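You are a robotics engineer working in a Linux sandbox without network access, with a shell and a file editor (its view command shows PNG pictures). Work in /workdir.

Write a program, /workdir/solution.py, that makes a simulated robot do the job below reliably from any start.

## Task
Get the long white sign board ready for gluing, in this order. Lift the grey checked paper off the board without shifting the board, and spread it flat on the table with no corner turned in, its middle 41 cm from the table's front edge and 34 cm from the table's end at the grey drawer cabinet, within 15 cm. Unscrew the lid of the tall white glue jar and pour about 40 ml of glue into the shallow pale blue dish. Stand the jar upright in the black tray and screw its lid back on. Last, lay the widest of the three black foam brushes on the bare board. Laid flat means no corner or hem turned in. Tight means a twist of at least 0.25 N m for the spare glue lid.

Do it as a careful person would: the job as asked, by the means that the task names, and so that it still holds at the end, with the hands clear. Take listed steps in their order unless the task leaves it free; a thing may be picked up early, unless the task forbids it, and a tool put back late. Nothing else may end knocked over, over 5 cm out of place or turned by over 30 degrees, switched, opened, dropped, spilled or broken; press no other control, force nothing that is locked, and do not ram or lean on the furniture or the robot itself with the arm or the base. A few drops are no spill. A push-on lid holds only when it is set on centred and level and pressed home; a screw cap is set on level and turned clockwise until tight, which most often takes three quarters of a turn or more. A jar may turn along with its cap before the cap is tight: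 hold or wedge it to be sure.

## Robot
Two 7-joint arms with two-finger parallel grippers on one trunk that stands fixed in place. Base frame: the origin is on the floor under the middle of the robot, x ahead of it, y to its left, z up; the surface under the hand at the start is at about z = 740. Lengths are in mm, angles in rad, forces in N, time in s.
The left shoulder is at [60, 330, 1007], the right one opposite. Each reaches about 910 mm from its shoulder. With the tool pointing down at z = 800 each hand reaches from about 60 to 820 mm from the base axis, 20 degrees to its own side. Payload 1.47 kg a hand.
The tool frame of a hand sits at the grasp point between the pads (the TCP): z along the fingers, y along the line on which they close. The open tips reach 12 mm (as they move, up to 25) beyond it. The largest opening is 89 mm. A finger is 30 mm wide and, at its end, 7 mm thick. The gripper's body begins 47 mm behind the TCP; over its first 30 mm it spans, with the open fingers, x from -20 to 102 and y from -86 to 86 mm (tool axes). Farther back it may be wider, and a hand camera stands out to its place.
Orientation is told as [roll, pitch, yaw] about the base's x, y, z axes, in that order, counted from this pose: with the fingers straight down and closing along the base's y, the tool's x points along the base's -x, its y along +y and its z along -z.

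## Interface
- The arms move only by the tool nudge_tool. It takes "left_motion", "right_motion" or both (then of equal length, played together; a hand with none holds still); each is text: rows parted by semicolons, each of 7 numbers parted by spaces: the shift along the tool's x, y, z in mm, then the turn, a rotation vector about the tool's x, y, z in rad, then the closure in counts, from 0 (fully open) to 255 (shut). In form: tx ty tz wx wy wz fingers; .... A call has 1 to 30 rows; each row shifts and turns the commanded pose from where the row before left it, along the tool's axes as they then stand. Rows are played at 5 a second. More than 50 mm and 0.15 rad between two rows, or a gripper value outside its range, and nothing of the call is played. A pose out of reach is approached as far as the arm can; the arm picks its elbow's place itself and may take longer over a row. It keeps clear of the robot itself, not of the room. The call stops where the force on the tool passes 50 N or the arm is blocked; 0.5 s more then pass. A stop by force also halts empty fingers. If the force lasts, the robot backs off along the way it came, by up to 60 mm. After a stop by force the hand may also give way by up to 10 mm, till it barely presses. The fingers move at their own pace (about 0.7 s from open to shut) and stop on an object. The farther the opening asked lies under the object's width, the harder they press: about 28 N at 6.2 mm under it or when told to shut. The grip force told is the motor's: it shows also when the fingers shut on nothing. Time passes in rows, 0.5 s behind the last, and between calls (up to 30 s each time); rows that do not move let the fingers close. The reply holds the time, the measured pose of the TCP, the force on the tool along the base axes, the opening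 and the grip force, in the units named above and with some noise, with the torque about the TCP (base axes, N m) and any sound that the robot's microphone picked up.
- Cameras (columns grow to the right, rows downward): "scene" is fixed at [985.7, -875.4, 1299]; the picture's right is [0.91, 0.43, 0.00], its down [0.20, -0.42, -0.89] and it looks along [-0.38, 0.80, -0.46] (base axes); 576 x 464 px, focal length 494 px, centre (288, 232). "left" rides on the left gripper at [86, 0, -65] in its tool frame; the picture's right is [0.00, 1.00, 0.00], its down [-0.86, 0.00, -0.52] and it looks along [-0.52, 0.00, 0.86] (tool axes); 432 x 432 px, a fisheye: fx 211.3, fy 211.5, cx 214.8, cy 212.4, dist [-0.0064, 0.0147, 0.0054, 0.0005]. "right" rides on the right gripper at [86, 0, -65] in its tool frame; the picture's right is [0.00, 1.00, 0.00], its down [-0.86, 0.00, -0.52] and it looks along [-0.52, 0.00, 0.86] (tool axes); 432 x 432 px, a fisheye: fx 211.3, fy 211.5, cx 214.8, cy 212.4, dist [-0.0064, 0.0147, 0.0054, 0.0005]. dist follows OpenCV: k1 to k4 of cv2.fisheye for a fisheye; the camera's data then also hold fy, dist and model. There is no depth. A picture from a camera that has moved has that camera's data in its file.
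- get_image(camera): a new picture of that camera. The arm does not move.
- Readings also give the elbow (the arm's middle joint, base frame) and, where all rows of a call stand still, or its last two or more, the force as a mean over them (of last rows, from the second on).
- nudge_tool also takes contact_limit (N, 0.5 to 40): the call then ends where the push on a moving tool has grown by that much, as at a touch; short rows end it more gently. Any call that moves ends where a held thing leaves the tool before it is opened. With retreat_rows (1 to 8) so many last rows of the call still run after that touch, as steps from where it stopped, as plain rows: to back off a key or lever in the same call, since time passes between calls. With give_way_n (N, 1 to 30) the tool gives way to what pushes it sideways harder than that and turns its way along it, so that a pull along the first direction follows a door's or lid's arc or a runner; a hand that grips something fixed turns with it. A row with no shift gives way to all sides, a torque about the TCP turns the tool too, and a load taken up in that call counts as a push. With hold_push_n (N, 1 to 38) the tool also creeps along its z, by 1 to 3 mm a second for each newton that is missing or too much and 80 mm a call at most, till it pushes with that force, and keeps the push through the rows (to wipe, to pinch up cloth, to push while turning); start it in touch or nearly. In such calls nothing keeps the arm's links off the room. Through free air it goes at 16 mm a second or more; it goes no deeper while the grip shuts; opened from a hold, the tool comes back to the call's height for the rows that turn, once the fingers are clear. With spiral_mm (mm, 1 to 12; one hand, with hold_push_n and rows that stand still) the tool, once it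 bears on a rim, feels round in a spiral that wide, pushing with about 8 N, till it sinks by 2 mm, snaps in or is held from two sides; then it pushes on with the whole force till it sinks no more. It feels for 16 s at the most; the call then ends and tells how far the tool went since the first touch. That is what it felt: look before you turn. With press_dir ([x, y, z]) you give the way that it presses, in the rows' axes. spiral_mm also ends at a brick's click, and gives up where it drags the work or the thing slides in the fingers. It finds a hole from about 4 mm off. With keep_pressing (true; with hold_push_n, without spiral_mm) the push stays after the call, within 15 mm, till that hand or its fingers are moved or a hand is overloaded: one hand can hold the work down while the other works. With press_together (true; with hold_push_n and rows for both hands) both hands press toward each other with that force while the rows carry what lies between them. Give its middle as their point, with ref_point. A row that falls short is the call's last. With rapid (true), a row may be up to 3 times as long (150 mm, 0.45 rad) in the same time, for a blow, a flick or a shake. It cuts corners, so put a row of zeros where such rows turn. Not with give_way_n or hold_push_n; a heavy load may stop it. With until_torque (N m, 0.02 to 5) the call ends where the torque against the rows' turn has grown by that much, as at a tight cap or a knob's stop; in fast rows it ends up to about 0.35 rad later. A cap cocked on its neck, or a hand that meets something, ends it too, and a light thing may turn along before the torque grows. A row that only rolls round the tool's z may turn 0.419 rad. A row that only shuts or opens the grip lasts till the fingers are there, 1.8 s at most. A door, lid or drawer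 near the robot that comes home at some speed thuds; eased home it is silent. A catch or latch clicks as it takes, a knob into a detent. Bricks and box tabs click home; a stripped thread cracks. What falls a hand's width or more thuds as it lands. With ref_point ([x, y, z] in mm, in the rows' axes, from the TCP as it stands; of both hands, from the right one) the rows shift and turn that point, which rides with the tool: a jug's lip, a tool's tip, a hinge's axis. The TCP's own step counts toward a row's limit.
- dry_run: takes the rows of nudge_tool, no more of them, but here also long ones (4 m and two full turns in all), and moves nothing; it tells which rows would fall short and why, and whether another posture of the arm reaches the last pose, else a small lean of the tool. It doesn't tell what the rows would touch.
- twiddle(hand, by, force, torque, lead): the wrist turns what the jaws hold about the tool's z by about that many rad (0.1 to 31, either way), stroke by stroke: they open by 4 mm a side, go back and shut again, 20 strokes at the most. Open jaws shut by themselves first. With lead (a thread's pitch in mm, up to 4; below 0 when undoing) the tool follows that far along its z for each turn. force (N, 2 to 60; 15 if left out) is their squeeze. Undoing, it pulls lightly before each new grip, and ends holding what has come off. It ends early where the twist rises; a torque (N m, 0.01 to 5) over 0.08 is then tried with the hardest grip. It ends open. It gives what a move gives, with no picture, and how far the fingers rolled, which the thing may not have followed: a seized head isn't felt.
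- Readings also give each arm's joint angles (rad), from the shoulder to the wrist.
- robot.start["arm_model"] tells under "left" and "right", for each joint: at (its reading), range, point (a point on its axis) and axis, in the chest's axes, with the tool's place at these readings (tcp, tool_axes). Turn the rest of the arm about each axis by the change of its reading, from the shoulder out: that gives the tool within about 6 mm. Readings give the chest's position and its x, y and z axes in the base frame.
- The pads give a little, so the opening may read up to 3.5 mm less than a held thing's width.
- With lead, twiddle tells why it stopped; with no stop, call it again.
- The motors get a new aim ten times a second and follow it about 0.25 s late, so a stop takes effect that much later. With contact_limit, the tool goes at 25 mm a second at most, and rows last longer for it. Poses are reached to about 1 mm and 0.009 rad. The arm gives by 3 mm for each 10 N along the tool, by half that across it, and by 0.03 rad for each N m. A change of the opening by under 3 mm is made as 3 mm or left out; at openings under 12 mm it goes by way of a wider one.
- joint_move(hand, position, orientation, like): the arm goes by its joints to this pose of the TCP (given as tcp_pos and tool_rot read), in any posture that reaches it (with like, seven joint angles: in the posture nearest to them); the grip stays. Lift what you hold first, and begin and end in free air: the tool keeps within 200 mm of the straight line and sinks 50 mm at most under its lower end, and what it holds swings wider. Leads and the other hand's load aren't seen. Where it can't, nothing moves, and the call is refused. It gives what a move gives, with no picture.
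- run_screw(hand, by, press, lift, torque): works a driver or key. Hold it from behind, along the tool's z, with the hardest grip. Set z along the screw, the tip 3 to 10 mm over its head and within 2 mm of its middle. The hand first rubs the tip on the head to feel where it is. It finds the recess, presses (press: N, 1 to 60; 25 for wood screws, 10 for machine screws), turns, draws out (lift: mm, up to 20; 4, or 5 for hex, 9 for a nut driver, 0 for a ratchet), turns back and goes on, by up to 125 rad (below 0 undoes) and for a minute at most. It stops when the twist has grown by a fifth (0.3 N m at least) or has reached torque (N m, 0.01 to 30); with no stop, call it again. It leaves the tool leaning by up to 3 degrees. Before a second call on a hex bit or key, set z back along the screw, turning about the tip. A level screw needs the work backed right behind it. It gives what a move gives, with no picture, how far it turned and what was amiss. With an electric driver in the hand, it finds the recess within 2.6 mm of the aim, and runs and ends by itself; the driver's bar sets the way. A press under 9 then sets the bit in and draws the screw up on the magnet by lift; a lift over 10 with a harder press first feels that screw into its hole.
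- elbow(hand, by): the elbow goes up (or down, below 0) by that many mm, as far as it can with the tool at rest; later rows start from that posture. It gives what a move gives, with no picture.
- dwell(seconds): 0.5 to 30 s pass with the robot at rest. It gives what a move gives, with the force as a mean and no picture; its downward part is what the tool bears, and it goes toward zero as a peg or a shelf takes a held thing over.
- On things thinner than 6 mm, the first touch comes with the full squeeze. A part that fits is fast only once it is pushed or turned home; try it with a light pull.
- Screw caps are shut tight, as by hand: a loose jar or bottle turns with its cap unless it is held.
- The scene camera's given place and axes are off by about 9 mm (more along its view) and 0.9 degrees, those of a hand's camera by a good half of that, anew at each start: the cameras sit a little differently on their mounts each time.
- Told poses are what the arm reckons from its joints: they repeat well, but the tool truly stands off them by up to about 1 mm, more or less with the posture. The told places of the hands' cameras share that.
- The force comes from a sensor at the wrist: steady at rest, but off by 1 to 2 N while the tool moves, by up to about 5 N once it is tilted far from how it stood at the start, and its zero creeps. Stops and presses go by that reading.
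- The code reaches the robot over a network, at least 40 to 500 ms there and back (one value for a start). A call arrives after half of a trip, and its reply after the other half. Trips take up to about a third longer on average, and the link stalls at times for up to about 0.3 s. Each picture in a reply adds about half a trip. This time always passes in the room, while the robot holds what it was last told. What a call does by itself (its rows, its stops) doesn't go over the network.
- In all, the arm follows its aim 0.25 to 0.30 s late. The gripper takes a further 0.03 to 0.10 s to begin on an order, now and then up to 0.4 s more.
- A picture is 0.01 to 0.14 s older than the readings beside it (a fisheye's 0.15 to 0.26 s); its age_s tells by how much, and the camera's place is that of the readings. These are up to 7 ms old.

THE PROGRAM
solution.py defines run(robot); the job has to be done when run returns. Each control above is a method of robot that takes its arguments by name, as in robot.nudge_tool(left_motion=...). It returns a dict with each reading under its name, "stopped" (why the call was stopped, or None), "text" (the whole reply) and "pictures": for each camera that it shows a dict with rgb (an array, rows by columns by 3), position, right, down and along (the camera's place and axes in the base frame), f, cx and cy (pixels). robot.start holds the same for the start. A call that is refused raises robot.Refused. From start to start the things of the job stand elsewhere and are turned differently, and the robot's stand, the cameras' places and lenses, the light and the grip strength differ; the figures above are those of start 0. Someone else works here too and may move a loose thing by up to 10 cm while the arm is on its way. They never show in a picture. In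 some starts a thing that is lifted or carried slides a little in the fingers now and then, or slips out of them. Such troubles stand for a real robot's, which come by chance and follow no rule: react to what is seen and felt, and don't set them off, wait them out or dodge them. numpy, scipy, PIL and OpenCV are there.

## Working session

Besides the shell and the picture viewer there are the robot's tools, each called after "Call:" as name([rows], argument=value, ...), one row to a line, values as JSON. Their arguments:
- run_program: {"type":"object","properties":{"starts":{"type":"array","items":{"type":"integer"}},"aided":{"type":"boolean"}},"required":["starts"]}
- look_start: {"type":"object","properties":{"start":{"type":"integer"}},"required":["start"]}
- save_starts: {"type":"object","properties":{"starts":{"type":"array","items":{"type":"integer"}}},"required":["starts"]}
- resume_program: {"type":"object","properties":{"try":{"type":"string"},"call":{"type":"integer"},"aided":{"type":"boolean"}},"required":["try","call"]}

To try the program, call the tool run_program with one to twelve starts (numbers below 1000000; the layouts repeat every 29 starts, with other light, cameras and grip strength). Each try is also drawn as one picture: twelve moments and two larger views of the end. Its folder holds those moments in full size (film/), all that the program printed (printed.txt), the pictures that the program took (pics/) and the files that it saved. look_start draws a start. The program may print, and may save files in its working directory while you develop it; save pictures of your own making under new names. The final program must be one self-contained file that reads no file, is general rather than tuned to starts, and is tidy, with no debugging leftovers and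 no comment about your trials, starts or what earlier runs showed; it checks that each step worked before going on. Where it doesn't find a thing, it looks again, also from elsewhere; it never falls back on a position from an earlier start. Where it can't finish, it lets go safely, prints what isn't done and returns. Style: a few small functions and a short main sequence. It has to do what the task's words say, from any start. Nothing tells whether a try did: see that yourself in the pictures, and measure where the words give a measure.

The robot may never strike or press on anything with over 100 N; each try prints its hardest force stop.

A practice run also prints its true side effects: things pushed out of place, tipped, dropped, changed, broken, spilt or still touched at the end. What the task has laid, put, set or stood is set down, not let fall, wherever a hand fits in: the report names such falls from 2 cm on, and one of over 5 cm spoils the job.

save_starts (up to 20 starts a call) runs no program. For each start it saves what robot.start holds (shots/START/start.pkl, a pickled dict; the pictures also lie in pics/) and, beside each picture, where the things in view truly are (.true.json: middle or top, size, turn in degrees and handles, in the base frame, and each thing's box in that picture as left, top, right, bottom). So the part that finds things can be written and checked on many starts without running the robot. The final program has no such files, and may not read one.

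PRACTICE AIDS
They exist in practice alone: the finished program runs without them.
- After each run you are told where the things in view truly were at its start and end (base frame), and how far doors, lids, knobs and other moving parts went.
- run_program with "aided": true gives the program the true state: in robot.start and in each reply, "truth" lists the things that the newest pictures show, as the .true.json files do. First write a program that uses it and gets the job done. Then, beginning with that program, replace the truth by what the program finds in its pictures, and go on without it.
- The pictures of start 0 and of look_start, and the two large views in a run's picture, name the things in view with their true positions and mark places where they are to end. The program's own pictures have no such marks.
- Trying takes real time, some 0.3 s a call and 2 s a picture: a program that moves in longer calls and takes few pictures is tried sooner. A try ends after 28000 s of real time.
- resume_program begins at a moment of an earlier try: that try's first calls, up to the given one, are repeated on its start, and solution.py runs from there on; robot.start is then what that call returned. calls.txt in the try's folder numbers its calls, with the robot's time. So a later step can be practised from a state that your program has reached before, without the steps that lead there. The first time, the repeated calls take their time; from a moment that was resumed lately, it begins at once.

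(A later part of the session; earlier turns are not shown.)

Call:
run_program(starts=[67,96,99,88,87,90,91,92], aided=true)

```text
start 67: the program ran to its end; ended at 512 s after 245 calls; force stops 0; side effects: none; picture: runs/067_start67/film.png
truly, at the start (base frame, mm): long gingham paper middle [943.0, -105.0, 745.0], its own corners [[1086.0, -175.0, 745.0], [1080.0, -25.0, 745.0], [800.0, -36.0, 745.0], [806.0, -186.0, 745.0]], 100% lying open; left of the table top [685.0, 170.0, 740.0], turned -90.0 degrees; spare glue jar middle [504.0, -180.0, 788.0], turned 81.0 degrees; glue dish middle [530.0, -60.0, 757.0], turned -90.0 degrees; black drip tray top [341.0, -62.0, 743.0], turned 81.0 degrees; wide foam brush middle [416.0, -233.0, 746.0], turned 112.0 degrees; long sign board middle [856.0, -113.0, 742.0], turned 96.0 degrees; spare glue lid middle [504.0, -180.0, 832.0], turned 81.0 degrees; wide foam brush head middle [386.0, -160.0, 747.0]; black drip tray middle [342.0, -62.0, 748.0], turned 81.0 degrees
truly, at the end (base frame, mm): long gingham paper middle [683.0, 182.0, 744.0], its own corners [[825.0, 110.0, 740.0], [821.0, 260.0, 740.0], [541.0, 248.0, 747.0], [545.0, 108.0, 741.0]], 100% lying open; left of the table top [685.0, 170.0, 740.0], turned -90.0 degrees; spare glue jar middle [349.0, -64.0, 792.0], turned 70.0 degrees; glue dish middle [530.0, -60.0, 757.0], turned -90.0 degrees; black drip tray top [342.0, -64.0, 743.0], turned 80.0 degrees; wide foam brush middle [752.0, -115.0, 751.0], turned 6.0 degrees; long sign board middle [857.0, -113.0, 742.0], turned 96.0 degrees
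   PAPER 1.0 top 756.0 [280 150 280 140] [740. 740. 747. 741.]

start 96: the program ran to its end; ended at 647 s after 311 calls; force stops 0; side effects: none; picture: runs/067_start96/film.png
truly, at the start (base frame, mm): long gingham paper middle [943.0, -105.0, 745.0], its own corners [[1086.0, -175.0, 745.0], [1080.0, -25.0, 745.0], [800.0, -36.0, 745.0], [806.0, -186.0, 745.0]], 100% lying open; left of the table top [685.0, 170.0, 740.0], turned -90.0 degrees; spare glue jar middle [504.0, -180.0, 788.0], turned 81.0 degrees; glue dish middle [530.0, -60.0, 757.0], turned -90.0 degrees; black drip tray top [341.0, -62.0, 743.0], turned 81.0 degrees; wide foam brush middle [416.0, -233.0, 746.0], turned 112.0 degrees; long sign board middle [856.0, -113.0, 742.0], turned 96.0 degrees; spare glue lid middle [504.0, -180.0, 832.0], turned 81.0 degrees; wide foam brush head middle [386.0, -160.0, 747.0]; black drip tray middle [342.0, -62.0, 748.0], turned 81.0 degrees
truly, at the end (base frame, mm): long gingham paper middle [673.0, 198.0, 747.0], its own corners [[813.0, 126.0, 740.0], [810.0, 276.0, 740.0], [531.0, 263.0, 743.0], [533.0, 130.0, 741.0]], 99% lying open; left of the table top [685.0, 170.0, 740.0], turned -90.0 degrees; spare glue jar middle [600.0, 22.0, 788.0], turned 83.0 degrees; glue dish middle [530.0, -60.0, 757.0], turned -90.0 degrees; black drip tray top [341.0, -62.0, 743.0], turned 81.0 degrees; wide foam brush middle [416.0, -233.0, 746.0], turned 112.0 degrees; long sign board middle [856.0, -113.0, 742.0], turned 96.0 degrees
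   PAPER 0.99 top 767.0 [280 150 279 133] [740. 740. 743. 741.]
 286.9 #123 TROUBLE pour there is too little glue in the dish
 340.9 #155 TROUBLE pour the dish is not to be seen
 397.3 #185 TROUBLE pour the dish is not to be seen
 449.5 #215 TROUBLE pour the dish is not to be seen
 511.4 #245 TROUBLE pour the dish is not to be seen
 571.2 #274 TROUBLE pour the dish is not to be seen
 627.2 #304 TROUBLE pour the dish is not to be seen
Not done (the dish is not to be seen): pour the glue, stand the jar in the tray, screw the lid on, lay the brush on the board.

start 99: the program ran to its end; ended at 712 s after 330 calls; force stops 0; side effects: none; picture: runs/067_start99/film.png
truly, at the start (base frame, mm): long gingham paper middle [816.0, -235.0, 745.0], its own corners [[679.0, -154.0, 745.0], [673.0, -304.0, 745.0], [952.0, -316.0, 745.0], [959.0, -166.0, 745.0]], 100% lying open; left of the table top [635.0, 70.0, 740.0], turned -90.0 degrees; spare glue jar middle [248.0, -442.0, 788.0], turned -40.0 degrees; glue dish middle [480.0, -160.0, 757.0], turned -90.0 degrees; black drip tray top [306.0, -186.0, 743.0], turned -71.0 degrees; wide foam brush middle [352.0, -292.0, 746.0], turned 176.0 degrees; long sign board middle [903.0, -234.0, 742.0], turned -89.0 degrees; spare glue lid middle [248.0, -442.0, 832.0], turned -40.0 degrees; wide foam brush head middle [273.0, -286.0, 747.0]; black drip tray middle [305.0, -186.0, 748.0], turned -71.0 degrees; house-shaped wooden box middle [643.0, -539.0, 758.0], turned -130.0 degrees
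truly, at the end (base frame, mm): long gingham paper middle [636.0, 89.0, 746.0], its own corners [[496.0, 158.0, 741.0], [495.0, 24.0, 742.0], [774.0, 13.0, 740.0], [776.0, 163.0, 740.0]], 98% lying open; left of the table top [635.0, 70.0, 740.0], turned -90.0 degrees; spare glue jar middle [307.0, -183.0, 792.0], turned -37.0 degrees; glue dish middle [480.0, -160.0, 757.0], turned -90.0 degrees; black drip tray top [307.0, -183.0, 743.0], turned -74.0 degrees; wide foam brush middle [324.0, -312.0, 822.0], turned 153.0 degrees; long sign board middle [903.0, -234.0, 742.0], turned -89.0 degrees; wide foam brush head middle [284.0, -295.0, 758.0]; house-shaped wooden box middle [643.0, -539.0, 758.0], turned -130.0 degrees; red house plaque middle [639.0, -543.0, 749.0], turned -130.0 degrees
   PAPER 0.98 top 764.0 [280 134 279 150] [741. 742. 740. 740.]
   call 69 nudge_tool STOP stopped in row 26 (right hand): the held thing left the tool; the commanded pose is now the measured one
   call 69 heard thud
 192.4 #70 TROUBLE open_jar the lid slipped out of the fingers
 331.6 #154 TROUBLE screw_on the lid is not where it was
 561.8 #266 TROUBLE move_brush the brush is not where it was
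 588.0 #278 TROUBLE move_brush the brush is not where it was
 616.2 #290 TROUBLE move_brush the brush is not where it was
 645.8 #302 TROUBLE move_brush the brush is not where it was
 673.2 #315 TROUBLE move_brush the brush is not where it was
 702.5 #327 TROUBLE move_brush the brush is not where it was
Not done (the brush is not where it was): lay the brush on the board.

start 88: the program ran to its end; ended at 544 s after 210 calls; force stops 0; side effects: none; picture: runs/067_start88/film.png
truly, at the start (base frame, mm): long gingham paper middle [1006.0, -165.0, 745.0], its own corners [[1144.0, -244.0, 745.0], [1148.0, -94.0, 745.0], [868.0, -86.0, 745.0], [864.0, -236.0, 745.0]], 100% lying open; left of the table top [635.0, 120.0, 740.0], turned -90.0 degrees; spare glue jar middle [379.0, -195.0, 788.0], turned 172.0 degrees; glue dish middle [480.0, -110.0, 757.0], turned -90.0 degrees; black drip tray top [262.0, -320.0, 743.0], turned -2.0 degrees; wide foam brush middle [320.0, -523.0, 746.0], turned -168.0 degrees; long sign board middle [919.0, -167.0, 742.0], turned 92.0 degrees; spare glue lid middle [379.0, -195.0, 832.0], turned 172.0 degrees; house-shaped wooden box middle [643.0, -489.0, 758.0], turned -130.0 degrees; red house plaque middle [639.0, -493.0, 749.0], turned -130.0 degrees; black candle holder middle [737.0, -480.0, 799.0], turned -90.0 degrees; black drip tray middle [262.0, -322.0, 748.0], turned -2.0 degrees; wide foam brush head middle [243.0, -540.0, 747.0]; masking tape roll middle [818.0, -462.0, 849.0], turned -55.0 degrees; round foam dauber head middle [802.0, -472.0, 804.0]; short foam dauber head middle [817.0, -442.0, 793.0]
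truly, at the end (base frame, mm): long gingham paper middle [639.0, 152.0, 744.0], its own corners [[782.0, 84.0, 740.0], [775.0, 234.0, 740.0], [496.0, 214.0, 747.0], [502.0, 78.0, 742.0]], 100% lying open; left of the table top [635.0, 120.0, 740.0], turned -90.0 degrees; spare glue jar middle [262.0, -321.0, 792.0], turned 156.0 degrees; glue dish middle [480.0, -110.0, 757.0], turned -90.0 degrees; black drip tray top [262.0, -320.0, 743.0], turned -2.0 degrees; wide foam brush middle [745.0, -168.0, 751.0], turned 1.0 degrees; long sign board middle [919.0, -166.0, 743.0], turned 92.0 degrees; spare glue lid middle [262.0, -321.0, 836.0], turned -161.0 degrees; black drip tray middle [262.0, -322.0, 748.0], turned -2.0 degrees
   PAPER 1.0 top 758.0 [280 150 280 136] [740. 740. 747. 742.]

start 87: the program ran to its end; ended at 473 s after 207 calls; force stops 0; side effects: none; picture: runs/067_start87/film.png
truly, at the start (base frame, mm): long gingham paper middle [736.0, -119.0, 745.0], its own corners [[588.0, -60.0, 745.0], [605.0, -209.0, 745.0], [884.0, -177.0, 745.0], [867.0, -28.0, 745.0]], 100% lying open; left of the table top [635.0, 170.0, 740.0], turned -90.0 degrees; spare glue jar middle [439.0, -299.0, 788.0], turned 153.0 degrees; glue dish middle [480.0, -60.0, 757.0], turned -90.0 degrees; black drip tray top [342.0, -46.0, 743.0], turned -18.0 degrees; wide foam brush middle [422.0, -481.0, 746.0], turned 18.0 degrees; long sign board middle [822.0, -104.0, 742.0], turned -80.0 degrees; spare glue lid middle [439.0, -299.0, 832.0], turned 153.0 degrees; wide foam brush head middle [497.0, -457.0, 747.0]; house-shaped wooden box middle [643.0, -439.0, 758.0], turned -130.0 degrees; red house plaque middle [639.0, -443.0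, 749.0], turned -130.0 degrees; black drip tray middle [342.0, -48.0, 748.0], turned -18.0 degrees; black candle holder middle [737.0, -430.0, 799.0], turned -90.0 degrees; masking tape roll middle [818.0, -412.0, 849.0], turned -55.0 degrees; round foam dauber head middle [802.0, -422.0, 804.0]; short foam dauber head middle [817.0, -392.0, 793.0]
truly, at the end (base frame, mm): long gingham paper middle [618.0, 172.0, 744.0], its own corners [[688.0, 310.0, 740.0], [538.0, 299.0, 740.0], [539.0, 45.0, 740.0], [689.0, 36.0, 740.0]], 97% lying open; left of the table top [635.0, 170.0, 740.0], turned -90.0 degrees; spare glue jar middle [340.0, -48.0, 792.0], turned 130.0 degrees; glue dish middle [480.0, -60.0, 757.0], turned -90.0 degrees; black drip tray top [342.0, -46.0, 743.0], turned -18.0 degrees; wide foam brush middle [655.0, -132.0, 751.0], turned 10.0 degrees; long sign board middle [822.0, -104.0, 742.0], turned -80.0 degrees
   PAPER 0.97 top 763.0 [274 150 254 150] [740. 740. 740. 740.]

start 90: the program ran to its end; ended at 448 s after 218 calls; force stops 0; side effects: none; picture: runs/067_start90/film.png
truly, at the start (base frame, mm): long gingham paper middle [1015.0, -273.0, 745.0], its own corners [[1162.0, -334.0, 745.0], [1148.0, -185.0, 745.0], [869.0, -211.0, 745.0], [883.0, -360.0, 745.0]], 100% lying open; left of the table top [635.0, 70.0, 740.0], turned -90.0 degrees; spare glue jar middle [309.0, -142.0, 788.0], turned -96.0 degrees; glue dish middle [480.0, -160.0, 757.0], turned -90.0 degrees; black drip tray top [310.0, -270.0, 743.0], turned 0.0 degrees; wide foam brush middle [395.0, -385.0, 746.0], turned -71.0 degrees; long sign board middle [929.0, -285.0, 742.0], turned 99.0 degrees; spare glue lid middle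 [309.0, -142.0, 832.0], turned -96.0 degrees; black drip tray middle [310.0, -272.0, 748.0], turned 0.0 degrees; wide foam brush head middle [421.0, -460.0, 747.0]
truly, at the end (base frame, mm): long gingham paper middle [633.0, 102.0, 744.0], its own corners [[770.0, 23.0, 740.0], [774.0, 173.0, 740.0], [494.0, 176.0, 745.0], [490.0, 36.0, 742.0]], 100% lying open; left of the table top [635.0, 70.0, 740.0], turned -90.0 degrees; spare glue jar middle [310.0, -273.0, 792.0], turned -98.0 degrees; glue dish middle [480.0, -160.0, 757.0], turned -90.0 degrees; black drip tray top [310.0, -271.0, 743.0], turned 0.0 degrees; wide foam brush middle [760.0, -306.0, 752.0], turned 9.0 degrees; long sign board middle [929.0, -285.0, 743.0], turned 99.0 degrees; spare glue lid middle [310.0, -273.0, 836.0], turned -57.0 degrees; house-shaped wooden box middle [643.0, -539.0, 758.0], turned -130.0 degrees; red house plaque middle [639.0, -543.0, 749.0], turned -130.0 degrees; black drip tray middle [310.0, -272.0, 748.0], turned 0.0 degrees
   PAPER 1.0 top 757.0 [280 150 280 140] [740. 740. 745. 742.]

start 91: the program ran to its end; ended at 459 s after 213 calls; force stops 0; side effects: none; picture: runs/067_start91/film.png
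truly, at the start (base frame, mm): long gingham paper middle [759.0, -92.0, 745.0], its own corners [[679.0, 46.0, 745.0], [601.0, -82.0, 745.0], [840.0, -229.0, 745.0], [918.0, -101.0, 745.0]], 100% lying open; left of the table top [635.0, 170.0, 740.0], turned -90.0 degrees; spare glue jar middle [464.0, -221.0, 788.0], turned -168.0 degrees; glue dish middle [480.0, -60.0, 757.0], turned -90.0 degrees; black drip tray top [314.0, -247.0, 743.0], turned 169.0 degrees; wide foam brush middle [434.0, -456.0, 746.0], turned 107.0 degrees; long sign board middle [836.0, -133.0, 742.0], turned -118.0 degrees; spare glue lid middle [464.0, -221.0, 832.0], turned -168.0 degrees; wide foam brush head middle [411.0, -380.0, 747.0]; black drip tray middle [314.0, -246.0, 748.0], turned 169.0 degrees; house-shaped wooden box middle [643.0, -439.0, 758.0], turned -130.0 degrees; red house plaque middle [639.0, -443.0, 749.0], turned -130.0 degrees; black candle holder middle [737.0, -430.0, 799.0], turned -90.0 degrees
truly, at the end (base frame, mm): long gingham paper middle [635.0, 193.0, 743.0], its own corners [[712.0, 330.0, 740.0], [562.0, 330.0, 740.0], [556.0, 59.0, 740.0], [706.0, 53.0, 740.0]], 100% lying open; left of the table top [635.0, 170.0, 740.0], turned -90.0 degrees; spare glue jar middle [315.0, -239.0, 792.0], turned -172.0 degrees; glue dish middle [480.0, -60.0, 757.0], turned -90.0 degrees; black drip tray top [314.0, -247.0, 743.0], turned 169.0 degrees; wide foam brush middle [699.0, -57.0, 750.0], turned -29.0 degrees; long sign board middle [837.0, -132.0, 742.0], turned -118.0 degrees; spare glue lid middle [315.0, -239.0, 836.0], turned -158.0 degrees
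   PAPER 1.0 top 759.0 [277 150 271 150] [740. 740. 740. 740.]

start 92: the program ran to its end; ended at 441 s after 216 calls; force stops 0; side effects: none; picture: runs/067_start92/film.png
truly, at the start (base frame, mm): long gingham paper middle [959.0, -229.0, 745.0], its own corners [[1098.0, -307.0, 745.0], [1101.0, -157.0, 745.0], [821.0, -152.0, 745.0], [818.0, -302.0, 745.0]], 100% lying open; left of the table top [685.0, 120.0, 740.0], turned -90.0 degrees; spare glue jar middle [455.0, -218.0, 788.0], turned 2.0 degrees; glue dish middle [530.0, -110.0, 757.0], turned -90.0 degrees; black drip tray top [357.0, -173.0, 743.0], turned 2.0 degrees; wide foam brush middle [397.0, -421.0, 746.0], turned -23.0 degrees; long sign board middle [872.0, -232.0, 742.0], turned 92.0 degrees; spare glue lid middle [455.0, -218.0, 832.0], turned 2.0 degrees; wide foam brush head middle [470.0, -452.0, 747.0]; black drip tray middle [357.0, -175.0, 748.0], turned 2.0 degrees
truly, at the end (base frame, mm): long gingham paper middle [688.0, 133.0, 744.0], its own corners [[833.0, 70.0, 740.0], [820.0, 220.0, 740.0], [542.0, 189.0, 746.0], [554.0, 54.0, 743.0]], 100% lying open; left of the table top [685.0, 120.0, 740.0], turned -90.0 degrees; spare glue jar middle [355.0, -177.0, 792.0], turned -22.0 degrees; glue dish middle [530.0, -110.0, 757.0], turned -90.0 degrees; black drip tray top [357.0, -173.0, 743.0], turned 2.0 degrees; wide foam brush middle [767.0, -237.0, 751.0], turned 3.0 degrees; long sign board middle [873.0, -232.0, 742.0], turned 92.0 degrees
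   PAPER 1.0 top 758.0 [279 151 280 136] [740. 740. 746. 743.]
```

```bash
cd /workdir; head -24 runs/067_start96/log.txt | cut -c1-170; echo; sed -n '/screw [0-9]/,$p' runs/067_start99/log.txt | cut -c1-190 | sed 's/nudge_tool MOVED wide foam//' | head -16; echo; sed -n '/screw [0-9]/,$p' runs/067_start67/log.txt | cut -c1-190 | sed 's/nudge_tool MOVED wide foam//' | head -16; for s in 88 87 90 91 92; do grep -h "puddle\|MOVED wide\|brush down" runs/067_start$s/log.txt | cut -c1-150; done; ls runs/067_start96/pics | grep png | tr '\n' ' '
```

```text
  18.7 #12 survey [0.97 0.86 0.79 0.76 1.51 0.94] corner@(271 529) paper(+7.1 +2.9) tray(-0.7 +9.4) dish(+1.1 +5.5) jar(-0.0 +4.8) brush(-0.2 +7.0)
      saw paper(+5.7 -1.0) 0.80 paper(+10.8 -0.8) 0.78
  71.3 #24 paper lifted right 1.5 [ 0.48  0.03 -0.88]
   PAPER 0.99 top 767.0 [280 150 279 133] [740. 740. 743. 741.]
      saw paper(+0.6 +7.9) 0.90 board(+9.0 -1.3) 1.00
 100.6 #37 hold plan right 0.59 1.9 [0. 0. 0.]
      saw jar(+10.1 -0.7) 0.94 jar(+8.6 -0.9) 1.07 jar(+3.3 +7.6) 1.10
 125.6 #45 calibrated [ 3.45 -9.26 -4.36] [0.01] jar(-1.0 -0.9)
      saw jar(-0.3 -2.0) 1.15
 161.6 #61 pull 0 50.4 [ 2.58 -0.06 -2.45] 849.5
 175.6 #64 pull 3 50.8 [ 2.84 -0.09 -2.28] 850.4
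 180.3 #65 pull 4 50.8 [ 2.91 -0.58 -2.48] 850.6
 189.6 #67 pull 6 49.6 [ 2.58 -0.25 -2.15] 851.3
 194.3 #68 pull 7 50.4 [ 2.31  0.16 -0.27] 853.4
 198.2 #70 lid way 480 235 885.0 196.73
 209.8 #75 lid laid [ 80.53 115.56  24.1 ]
      saw dish(-3.1 -2.3) 0.74
 269.4 #116 puddle 72 7.88 (22.0, 52.0, 0.57)
 277.3 #119 puddle 81.32 22.54 (37.4, 52.1, 0.57)
 283.7 #122 puddle 45 21.9 (36.9, 52.1, 0.59)
   call 123 nudge_tool MOVED spare glue jar [485. -76. 844.] -> [510. -69. 838.] tilt 3 in hand [-9.  0. 13.] -> [-13.  -0.  12.]
 286.9 #123 TROUBLE pour there is too little glue in the dish
      saw dish:NONE 0.30 dish:NONE 0.22 dish:NONE 0.33
 321.1 #143 survey [0.31] dish:NONE

 459.3 #218 screw 6.29 854.4 50.4 [-0.02  0.02  0.46]
      true spare glue lid [305.0, -185.0, 837.0] -9.0 0 [830.0, 845.0]
   call 240 nudge_tool MOVED spare glue jar [ 305. -185.  792.] -> [ 306. -181.  792.] tilt 0 in hand [70. 87. -2.] -> [70. 92. -1.]
   call 240 nudge_tool MOVED black drip tray [ 305. -187.  748.] -> [ 305. -183.  748.] tilt 0 in hand [57. 85. 40.] -> [58. 90. 41.]
   call 240 nudge_tool MOVED spare glue lid [ 305. -185.  836.] -> [ 306. -181.  836.] tilt 0 in hand [ 83.  87. -44.] -> [ 83.  92. -44.]
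      saw board(+2.7 +2.7) 1.00 brush(-6.0 +1.9) 0.96 brush(-6.2 +1.0) 0.96
 505.7 #240 brush gap right 1.42
 505.7 #240 steady 5 [-0.28 -0.49 -0.83]
      saw jar(+1.8 +6.9) 0.85
 523.0 #248 brush down 10.1 [-0.64  0.07  0.04]
   call 249  brush [ 369. -322.  745.] -> [ 359. -320.  786.] tilt 31 in hand [-19.   1.  20.] -> [  3.  -1. -16.]
   call 250  brush [ 359. -320.  786.] -> [ 334. -313.  816.] tilt 56 in hand [  3.  -1. -16.] -> [37. -1.  3.]
   call 251  brush [ 334. -313.  816.] -> [ 331. -317.  816.] tilt 58 in hand [37. -1.  3.] -> [39. -6.  3.]
   call 254  brush [ 331. -316.  816.] -> [ 324. -312.  822.] tilt 64 in hand [39. -5.  3.] -> [ -1.  -3. 155.]
      saw board(+1.2 -0.4) 1.03 brush:NONE 0.58 brush(-8.5 +47.5) 0.62 brush(+27.3 -23.1) 0.83
 561.8 #266 TROUBLE move_brush the brush is not where it was

 374.6 #178 screw 6.32 855.3 50.8 [ 0.02 -0.12  0.38]
      true spare glue lid [347.0, -62.0, 837.0] 103.0 0 [829.0, 844.0]
      saw board(-2.6 +7.8) 0.96 brush(-2.0 +11.3) 0.97 brush(-6.0 +6.2) 0.97
 419.4 #200 brush gap right -10.8
 419.4 #200 steady 18 [-0.   -0.3  -0.96]
   call 206  brush [ 414. -234.  746.] -> [ 416. -227.  883.] tilt 31 in hand [-20.   0.  19.] -> [-16.  -0.  13.]
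   call 208  brush [ 413. -266.  827.] -> [ 413. -266.  773.] tilt 20 in hand [-15.  -0.  13.] -> [-16.   0.  15.]
   call 209  brush [ 413. -266.  773.] -> [ 414. -267.  745.] tilt 2 in hand [-16.   0.  15.] -> [-18.   0.  19.]
      saw jar(+1.2 +3.0) 0.98
 437.3 #209 brush down 9.9 [ 0.64  0.47 -0.96]
   call 228  brush [ 414. -267.  746.] -> [ 411. -268.  746.] tilt 1 in hand [-18.   3.  19.] -> [-18.  -0.  19.]
      saw board(-0.0 +7.9) 0.98 brush(-2.1 +10.2) 0.97 brush(-5.9 +4.9) 0.97
 478.3 #228 brush gap right 24.79
 491.4 #233 brush down 9.9 [-0.7   0.05 -0.76]
 281.9 #110 puddle 66 8.07 (22.3, 52.1, 0.67)
 290.3 #113 puddle 75.7 41.83 (42.2, 52.0, 0.62)
 296.9 #116 puddle 45 44.41 (42.4, 52.0, 0.58)
 514.7 #198 brush down 10.0 [ 0.06 -0.41 -0.16]
 247.8 #108 puddle 69 15.21 (31.0, 50.8, 0.71)
 255.3 #111 puddle 76.24 43.69 (42.4, 50.9, 0.77)
 261.1 #114 puddle 45 39.06 (41.9, 50.9, 0.78)
 447.9 #195 brush down 10.0 [ 0.01 -0.09 -0.8 ]
 233.2 #110 puddle 66 4.22 (15.4, 51.3, 0.39)
 240.1 #116 puddle 69 11.07 (26.3, 51.3, 0.4)
 247.2 #119 puddle 77.48 31.89 (40.9, 51.0, 0.38)
 252.8 #122 puddle 45 44.03 (42.4, 51.0, 0.39)
 424.0 #206 brush down 10.1 [-0.32  0.35 -0.66]
 244.9 #112 puddle 69 9.55 (24.6, 51.0, 0.66)
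 252.1 #115 puddle 77.93 33.3 (41.2, 51.1, 0.67)
 257.6 #118 puddle 45 36.24 (41.6, 51.0, 0.6)
   call 199 joint_move MOVED wide foam brush [ 438. -460.  946.] -> [679. -68. 944.] tilt 16 in hand [-20.  -0.  18.] -> [-19.   2.  21.]
 435.0 #201 brush down 10.1 [ 0.93 -0.    2.34]
 230.2 #114 puddle 72 8.73 (23.5, 51.7, 0.71)
 237.1 #117 puddle 81.06 31.32 (40.8, 51.9, 0.7)
 242.6 #120 puddle 45 23.27 (37.9, 51.8, 0.69)
 415.7 #204 brush down 10.1 [ 0.97 -0.13 -1.16]
000_left.png 000_right.png 000_scene.png 002_right.png 005_left.png 007_right.png 010_right.png 012_left.png 015_left.png 020_right.png 024_right.png 038_scene.png 044_left.png 048_right.png 053_left.png 056_left.png 058_left.png 070_left.png 106_left.png 110_left.png 113_left.png 116_left.png 119_left.png 123_left.png 126_left.png 129_left.png 132_left.png 136_left.png 139_left.png 142_left.png 146_left.png 149_left.png 158_left.png 162_left.png 166_left.png 168_left.png 170_left.png 172_left.png 174_left.png 177_left.png 179_left.png 181_left.png 183_left.png 185_left.png 191_left.png 195_left.png 199_left.png 201_left.png 203_left.png 205_left.png 207_left.png 210_left.png 212_left.png 214_left.png 216_left.png 218_left.png 224_left.png 228_left.png 231_left.png 233_left.png 235_left.png 238_left.png 240_left.png 242_left.png 244_left.png 246_left.png 248_left.png 250_left.png 256_left.png 260_left.png 263_left.png 266_left.png 268_left.png 270_left.png 272_left.png 274_left.png 276_left.png 278_left.png 281_left.png 283_left.png 288_left.png 291_left.png 295_left.png 297_left.png 299_left.png 301_left.png 303_left.png 305_left.png 307_left.png 310_left.png 312_left.png 314_left.png 319_left.png 323_left.png 327_left.png 329_left.png 331_left.png 333_left.png 335_left.png 337_left.png 339_left.png 341_left.png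 343_left.png 345_left.png 
```

```bash
cd /workdir/dev; wc -l parts/*.py; cat parts/a_core.py
```

```text
   350 parts/a_core.py
    40 parts/b_truth.py
   309 parts/b_vision.py
   804 parts/c_steps.py
     2 parts/model0.py
     1 parts/plans.py
    26 parts/x1.py
    22 parts/x2.py
    40 parts/x3.py
    27 parts/x_brush.py
    16 parts/x_curve.py
     9 parts/x_dump.py
    12 parts/x_paper.py
    14 parts/x_paper2.py
    13 parts/x_pour.py
    21 parts/x_press.py
     6 parts/x_quiet.py
    25 parts/x_rel.py
    23 parts/x_slide.py
    17 parts/x_spiral.py
    18 parts/x_stretch.py
     7 parts/x_t.py
    25 parts/x_way.py
    39 parts/z_aid.py
  1866 total
"""Gets the sign board ready for gluing: paper off, glue poured, jar shut in the tray, brush on the board.

Lengths are in mm, angles in rad. A pose is a pair (position of the TCP, matrix of the tool's axes).
"""
import itertools
from dataclasses import dataclass

import cv2
import numpy as np
from scipy import ndimage
from scipy.optimize import least_squares, minimize
from scipy.spatial.transform import Rotation

UP, STILL = np.array([0.0, 0.0, 1.0]), np.zeros(3)
ALL_ROUND = np.arange(12) * np.pi / 6
STRAIGHT_DOWN = np.diag([-1.0, 1.0, -1.0])
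CAMERA_MOUNT = np.array([86.0, 0.0, -65.0])
OPEN, SHUT = 89.0, 0.0

TABLE = 740.0
TRAVEL, REACH = TABLE + 230, 850.0
PAPER_SIZE, PAPER_GOAL = (280.0, 150.0), np.array([410.0, -340.0, 0.0])
BOARD_SIZE, BOARD_TOP = (480.0, 150.0), TABLE + 5
TRAY_SIZE, TRAY_FLOOR, TRAY_TOP = (153.0, 99.0), TABLE + 4, TABLE + 16
DISH_RADIUS, DISH_TOP = 52.5, TABLE + 33
JAR_RADIUS, JAR_HEIGHT, MOUTH_RADIUS = 28.0, 96.0, 20.3
LID_RADIUS, LID_HEIGHT, LID_ON_JAR = 25.2, 14.0, 99.0
GLUE_ML = 40.0


class Trouble(Exception):
    """A step did not go as planned."""


class Dropped(Trouble):
    """A thing has left the fingers."""

    def __init__(self, name, point):
        super().__init__("the %s slipped out of the fingers" % name)
        self.name, self.point = name, point


# ---------------------------------------------------------------- geometry

def turn(vector):
    return Rotation.from_rotvec(vector).as_matrix()


def heading(azimuth):
    return np.array([np.cos(azimuth), np.sin(azimuth), 0.0])


def azimuth_of(vector):
    return float(np.arctan2(vector[1], vector[0]))


def at_height(point, z):
    return np.array([point[0], point[1], z], float)


def apart(a, b):
    return float(np.hypot(a[0] - b[0], a[1] - b[1]))


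def pointing(azimuth, lean=0.0):
    """Tool axes with the camera toward azimuth and the fingers leaning that way from straight down."""
    return turn(UP * (azimuth + np.pi)) @ turn([0.0, lean, 0.0]) @ STRAIGHT_DOWN


def raised(pose, z):
    return at_height(pose[0], z), pose[1]


def above(pose, height):
    return pose[0] + height * UP, pose[1]


@dataclass
class Spot:
    """Where a thing is: a point of it, and the azimuth of its long axis."""
    point: np.ndarray
    azimuth: float = 0.0

    def outside(self, points, size):
        """How far points lie outside the thing's rectangle; below 0 inside it."""
        own = (points[..., :2] - self.point[:2]) @ turn(self.azimuth * UP)[:2, :2]
        return (np.abs(own) - np.array(size) / 2).max(-1)


# ---------------------------------------------------------------- planning

class Kinematics:
    """One arm's geometry, for many postures at once."""

    def __init__(self, start, side):
        model, chest = start["arm_model"][side], np.array(start["chest position"])
        self.zero = np.array(model["at"])
        self.low, self.high = np.array(model["range"]).T
        self.low[3] = max(self.low[3], 0.35)
        self.points = np.array(model["point"]) + chest
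        self.axes = np.array(model["axis"])
        self.axes /= np.linalg.norm(self.axes, axis=1, keepdims=True)
        self.tcp, self.tool = np.array(model["tcp"]) + chest, np.array(model["tool_axes"]).T
        self.shoulder, self.refused = self.points[1], []

    def forward(self, q):
        rot, shift, points, axes = np.tile(np.eye(3), (len(q), 1, 1)), 0.0, [], []
        for point, axis, angle in zip(self.points, self.axes, (q - self.zero).T):
            points.append(rot @ point + shift)
            axes.append(rot @ axis)
            rot = rot @ turn(angle[:, None] * axis)
            shift = points[-1] - rot @ point
        return rot @ self.tcp + shift, rot @ self.tool, np.stack(points, 1), np.stack(axes, 1)

    def margins(self, q):
        return np.minimum(q - self.low, self.high - q)

    def solve(self, q, p, rot, rounds):
        """Moves the postures q by least steps to the poses; also gives the joints' places and who arrived."""
        for _ in range(rounds):
            tcp, tool, points, axes = self.forward(q)
            error = np.hstack([(p - tcp) / 300, Rotation.from_matrix(rot @ tool.transpose(0, 2, 1)).as_rotvec()])
            jac = np.concatenate([np.cross(axes, tcp[:, None] - points) / 300, axes], 2)
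            eased = jac * (self.margins(q) / 0.15).clip(0.1, 1)[..., None]
            step = (eased @ np.linalg.solve(jac.transpose(0, 2, 1) @ eased + 1e-3 * np.eye(6), error[..., None]))[..., 0]
            q = np.clip(q + step / np.maximum(1, np.abs(step).max(1, keepdims=True) / 0.5), self.low, self.high)
        return q, points, np.linalg.norm(error, axis=1) < 0.01

    def seeds(self, p, level):
        """Postures to start the search from, for a level or a downward tool at p."""
        swing = azimuth_of(p - self.shoulder) * -np.sign(self.shoulder[1])
        if level:
            return [[swing + a, 0.8, b, 2.1, 1.5, 1.3, -2.6] for a, b in ((-1.4, 0.9), (-0.9, 0.4), (-0.5, 0), (0.2, -0.5))]
        return [[swing, 0.3, 0, 1.6, 0, 1.2, roll] for roll in (-2, 0, 2)]

    def wrist(self, pose):
        return pose[0] - 323 * pose[1][:, 2] - self.shoulder

    def excess(self, pose):
        """By how much a pose lies too far out for the arm."""
        wrist = self.wrist(pose)
        return np.hypot(*wrist[:2]) - np.sqrt(680 ** 2 - wrist[2] ** 2)

    def overhead(self, pose):
        """The pose lifted into the free air over the table, and drawn in as far as the arm's reach demands."""
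        pose = raised(pose, max(pose[0][2], TRAVEL))
        return pose[0] - max(self.excess(pose), 0) * heading(azimuth_of(self.wrist(pose))), pose[1]


def hand_balls(width):
    """The hand as balls (x, y, z, radius) in the tool's frame; the first six are the fingers."""
    links = ((5, 10, 15), (8, -18, 17), (20, -52, 22))
    fingers = [[0, way * (width / 2 + out), z, radius] for way in (-1, 1) for out, z, radius in links]
    return np.array(fingers + [[0, 0, -80, 45], [-20, 0, -100, 38], [0, 0, -140, 45], [0, 0, -195, 45],
                               [0, 0, -250, 48], [88, 0, -70, 30]], float)


def clearance(p, rot, joints, width, things):
    """Least gap between hand or forearm and the things, which are upright cylinders (x, y, radius, top)."""
    balls = hand_balls(width)
    forearm = [joints[:, 5] + (joints[:, 3] - joints[:, 5]) * k for k in (0, 0.2, 0.4)]
    centres = np.concatenate([p[:, None] + balls[:, :3] @ rot.transpose(0, 2, 1), np.stack(forearm, 1)], 1)
    across = np.linalg.norm(centres[:, :, None, :2] - things[:, :2], axis=3) - things[:, 2]
    over = centres[:, :, None, 2] - things[:, 3]
    gaps = np.hypot(across.clip(0), over.clip(0)).min(2) - np.append(balls[:, 3], [55] * 3)
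    return np.minimum(gaps.min(1), joints[:, 5, 2] - TABLE - 70)


def rehearse(arm, paths, things, width, posture=None):
    """Follows each path (a list of poses) as the arm would, from posture or else from the best one overhead.

    Gives for each path how much room it leaves (1 is ample, 0 none) and the posture to start from.
    """
    if posture is None:
        paths = [[arm.overhead(path[0])] + path for path in paths]
    starts = [arm.seeds(path[0][0], path[0][1][2, 2] > -0.3) if posture is None else [posture] for path in paths]
    owner = np.array([i for i, seeds in enumerate(starts) for _ in seeds])
    p, rot = (np.array([[pose[k] for pose in path] for path in paths])[owner] for k in (0, 1))
    columns = [[arm.shoulder[0], side * arm.shoulder[1], 65, arm.shoulder[2] + 40] for side in (1, -1)]
    things = np.array(columns + list(things))

    def advance(q, p, rot, rounds):
        q, joints, arrived = arm.solve(q, p, rot, rounds)
        limits = 0.1 + arm.margins(q).min(1) / 0.33
        elbow = np.minimum((joints[:, 3, 2] - arm.shoulder[2]) / 50, (np.hypot(joints[:, 3, 0] + 40, joints[:, 3, 1]) - 165) / 25)
        room = np.minimum.reduce([limits, elbow, clearance(p, rot, joints, width, things) / 15])
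        return q, np.where(arrived, room, -9.0).clip(max=1)

    first, room = advance(np.array([seed for seeds in starts for seed in seeds], float), p[:, 0], rot[:, 0], 30)
    q = first
    for refused in arm.refused:
        room[np.abs(first - refused).max(1) < 0.15] = -9.0
    for k in range(1, p.shape[1]):
        swing = Rotation.from_matrix(rot[:, k] @ rot[:, k - 1].transpose(0, 2, 1)).as_rotvec()
        shift = p[:, k] - p[:, k - 1]
        steps = int(max(np.abs(shift).max() / 60, np.abs(swing).max() / 0.3)) + 1
        for part in np.arange(1, steps + 1) / steps:
            q, here = advance(q, p[:, k - 1] + shift * part, turn(swing * part) @ rot[:, k - 1], 4)
            room = np.minimum(room, here)
    merit = room - 0.05 * np.abs(first[:, 2])
    best = [np.flatnonzero(owner == i)[merit[owner == i].argmax()] for i in range(len(paths))]
    return room[best], first[best]


def rank(options, things, width, from_here=False):
    """Sorts the options (hand, cost, path) that have room, cheap and roomy ones first, as (hand, path, posture)."""
    rated = []
    for hand in dict.fromkeys(option[0] for option in options):
        own = [option for option in options if option[0] is hand]
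        paths = [[hand.pose] * from_here + path for _, _, path in own]
        rooms, postures = rehearse(hand.arm, paths, things, width, hand.joints if from_here else None)
        rated += [(cost - room - 2 * min(room, 0.4), hand, path, q) for (_, cost, path), room, q in zip(own, rooms, postures) if room > 0]
    return [entry[1:] for entry in sorted(rated, key=lambda entry: entry[0])]


# ---------------------------------------------------------------- one hand

LOAD_BALLS = {"jar": [[-45, 0, 18, 30], [-15, 0, 13, 30], [15, 0, 8, 30]], "lid": [[0, 0, 17, 26]]}


class Hand:
    """Moves one hand by poses in the base frame and keeps its latest readings."""

    def __init__(self, robot, side):
        self.robot, self.side = robot, side
        self.sign = 1 if side == "left" else -1
        self.arm = Kinematics(robot.start, side)
        self.opening, self.holds, self.held_width = OPEN, None, 0.0
        self.camera_error = np.zeros(3)
        self.read(robot.start)

    def read(self, reply):
        """Takes over a reply's readings, notices a lost load, and gives any other reason for a stop."""
        side, stopped = self.side, reply.get("stopped") or ""
        self.p = np.array(reply[side + "_tcp_pos"])
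        self.rot = Rotation.from_euler("xyz", reply[side + "_tool_rot"]).as_matrix() @ STRAIGHT_DOWN
        self.joints = np.array(reply[side + "_joint angles"])
        self.force = np.array(reply.get(side + "_mean force", reply[side + "_ft_force"]))
        self.moment = np.array(reply[side + "_moment"])
        self.width = reply[side + "_width"]
        if self.holds and self.width < self.held_width / 2:
            name, self.holds = self.holds, None
            raise Dropped(name, self.p)
        if "left the tool" in stopped:
            return self.fingers(*[self.opening] * 4)
        return stopped

    @property
    def pose(self):
        return self.p, self.rot

    @property
    def azimuth(self):
        """Where a level hand points."""
        return azimuth_of(self.rot[:, 2])

    def balls(self, count=None):
        """The hand, or its first count balls, and its load, as (centre, radius) in the base frame."""
        own = [*hand_balls(self.width)[:count], *LOAD_BALLS.get(self.holds, [])]
        return [(self.p + self.rot @ ball[:3], ball[3] + 4) for ball in own]

    def play(self, rows, **options):
        """Plays rows (shift, turn, opening) and gives the reason if they were stopped."""
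        for first in range(0, len(rows), 30):
            text = "; ".join("%.3f %.3f %.3f %.5f %.5f %.5f " % (*shift, *swing) + "%.0f" % np.interp(
                opening, [0, 9.9, 18.9, 36.8, 54.1, 72, 88.8], [255, 230, 200, 150, 100, 50, 0])
                for shift, swing, opening in rows[first:first + 30])
            self.opening = rows[first:first + 30][-1][2]
            stopped = self.read(self.robot.nudge_tool(**{self.side + "_motion": text}, **options))
            if stopped:
                return stopped
        return ""

    def rows_to(self, poses, step, swing):
        p, rot, rows = self.p, self.rot, []
        for goal, goal_rot in poses:
            spin = Rotation.from_matrix(rot.T @ goal_rot).as_rotvec()
            count = int(max(np.linalg.norm(goal - p) / step, np.linalg.norm(spin) / swing)) + 1
            rows += [((rot @ turn(spin * k / count)).T @ (goal - p) / count, spin / count, self.opening) for k in range(count)]
            p, rot = goal, goal_rot
        return rows

    def move(self, *poses, step=30.0, swing=0.12, within=2.5):
        """Goes straight from pose to pose and makes sure of the last one."""
        for _ in range(3):
            stopped = self.play(self.rows_to(poses, step, swing))
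            if stopped:
                raise Trouble(stopped)
            poses = poses[-1:]
            miss = np.linalg.norm(poses[0][0] - self.p)
            if miss < within and Rotation.from_matrix(self.rot.T @ poses[0][1]).magnitude() < 0.02:
                return
        if miss > within + 5:
            raise Trouble("the %s hand fell short" % self.side)

    def touch(self, pose, force=3.0):
        """Goes slowly toward pose and tells whether something stopped it."""
        return bool(self.play(self.rows_to([pose], 5.0, 0.05), contact_limit=force))

    def rise(self):
        """Goes up into the free air over the table."""
        if self.p[2] < TRAVEL - 25:
            self.move(raised(self.pose, max(self.p[2], TABLE + 135)), self.arm.overhead(self.pose), step=25, within=20)

    def swing_to(self, p, rot, posture):
        orientation = Rotation.from_matrix(rot @ STRAIGHT_DOWN).as_euler("xyz")
        stopped = self.read(self.robot.joint_move(hand=self.side, position=p.tolist(), orientation=orientation.tolist(),
                                                  like=posture.tolist()))
        if stopped:
            raise Trouble(stopped)

    def travel(self, pose, posture):
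        """Goes through the free air to pose, by way of a place farther out if need be; empty fingers are open on the way."""
        self.rise()
        if not self.holds and self.opening < OPEN:
            self.fingers(OPEN, OPEN)
        over = self.arm.overhead(pose)
        try:
            self.swing_to(*over, posture)
        except self.robot.Refused:
            self.arm.refused.append(posture)
            self.swing_to(over[0] + 90 * heading(0), over[1], posture)
            self.move(over)
        if np.linalg.norm(pose[0] - self.p) > 2.5:
            self.move(pose)

    def fingers(self, *openings, **options):
        """Takes the fingers through these openings, one a row, with the tool at rest."""
        return self.play([(STILL, STILL, opening) for opening in openings], **options)

    def grip(self, width, name):
        """Shuts the fingers gently on a thing of that width."""
        self.fingers(width + 8, width + 4, width, width - 4, SHUT, SHUT)
        self.expect(width, name)

    def expect(self, width, name):
        if abs(self.width - width) > 4:
            raise Trouble("the %s is not between the fingers" % name)

    def carry(self, name):
        """From now on every reading is checked for the thing in the fingers."""
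        self.holds, self.held_width = name, self.width

    def release(self, *openings):
        self.holds = None
        self.fingers(*openings)

    def feel(self):
        self.fingers(*[self.opening] * 3)
        return self.force
```

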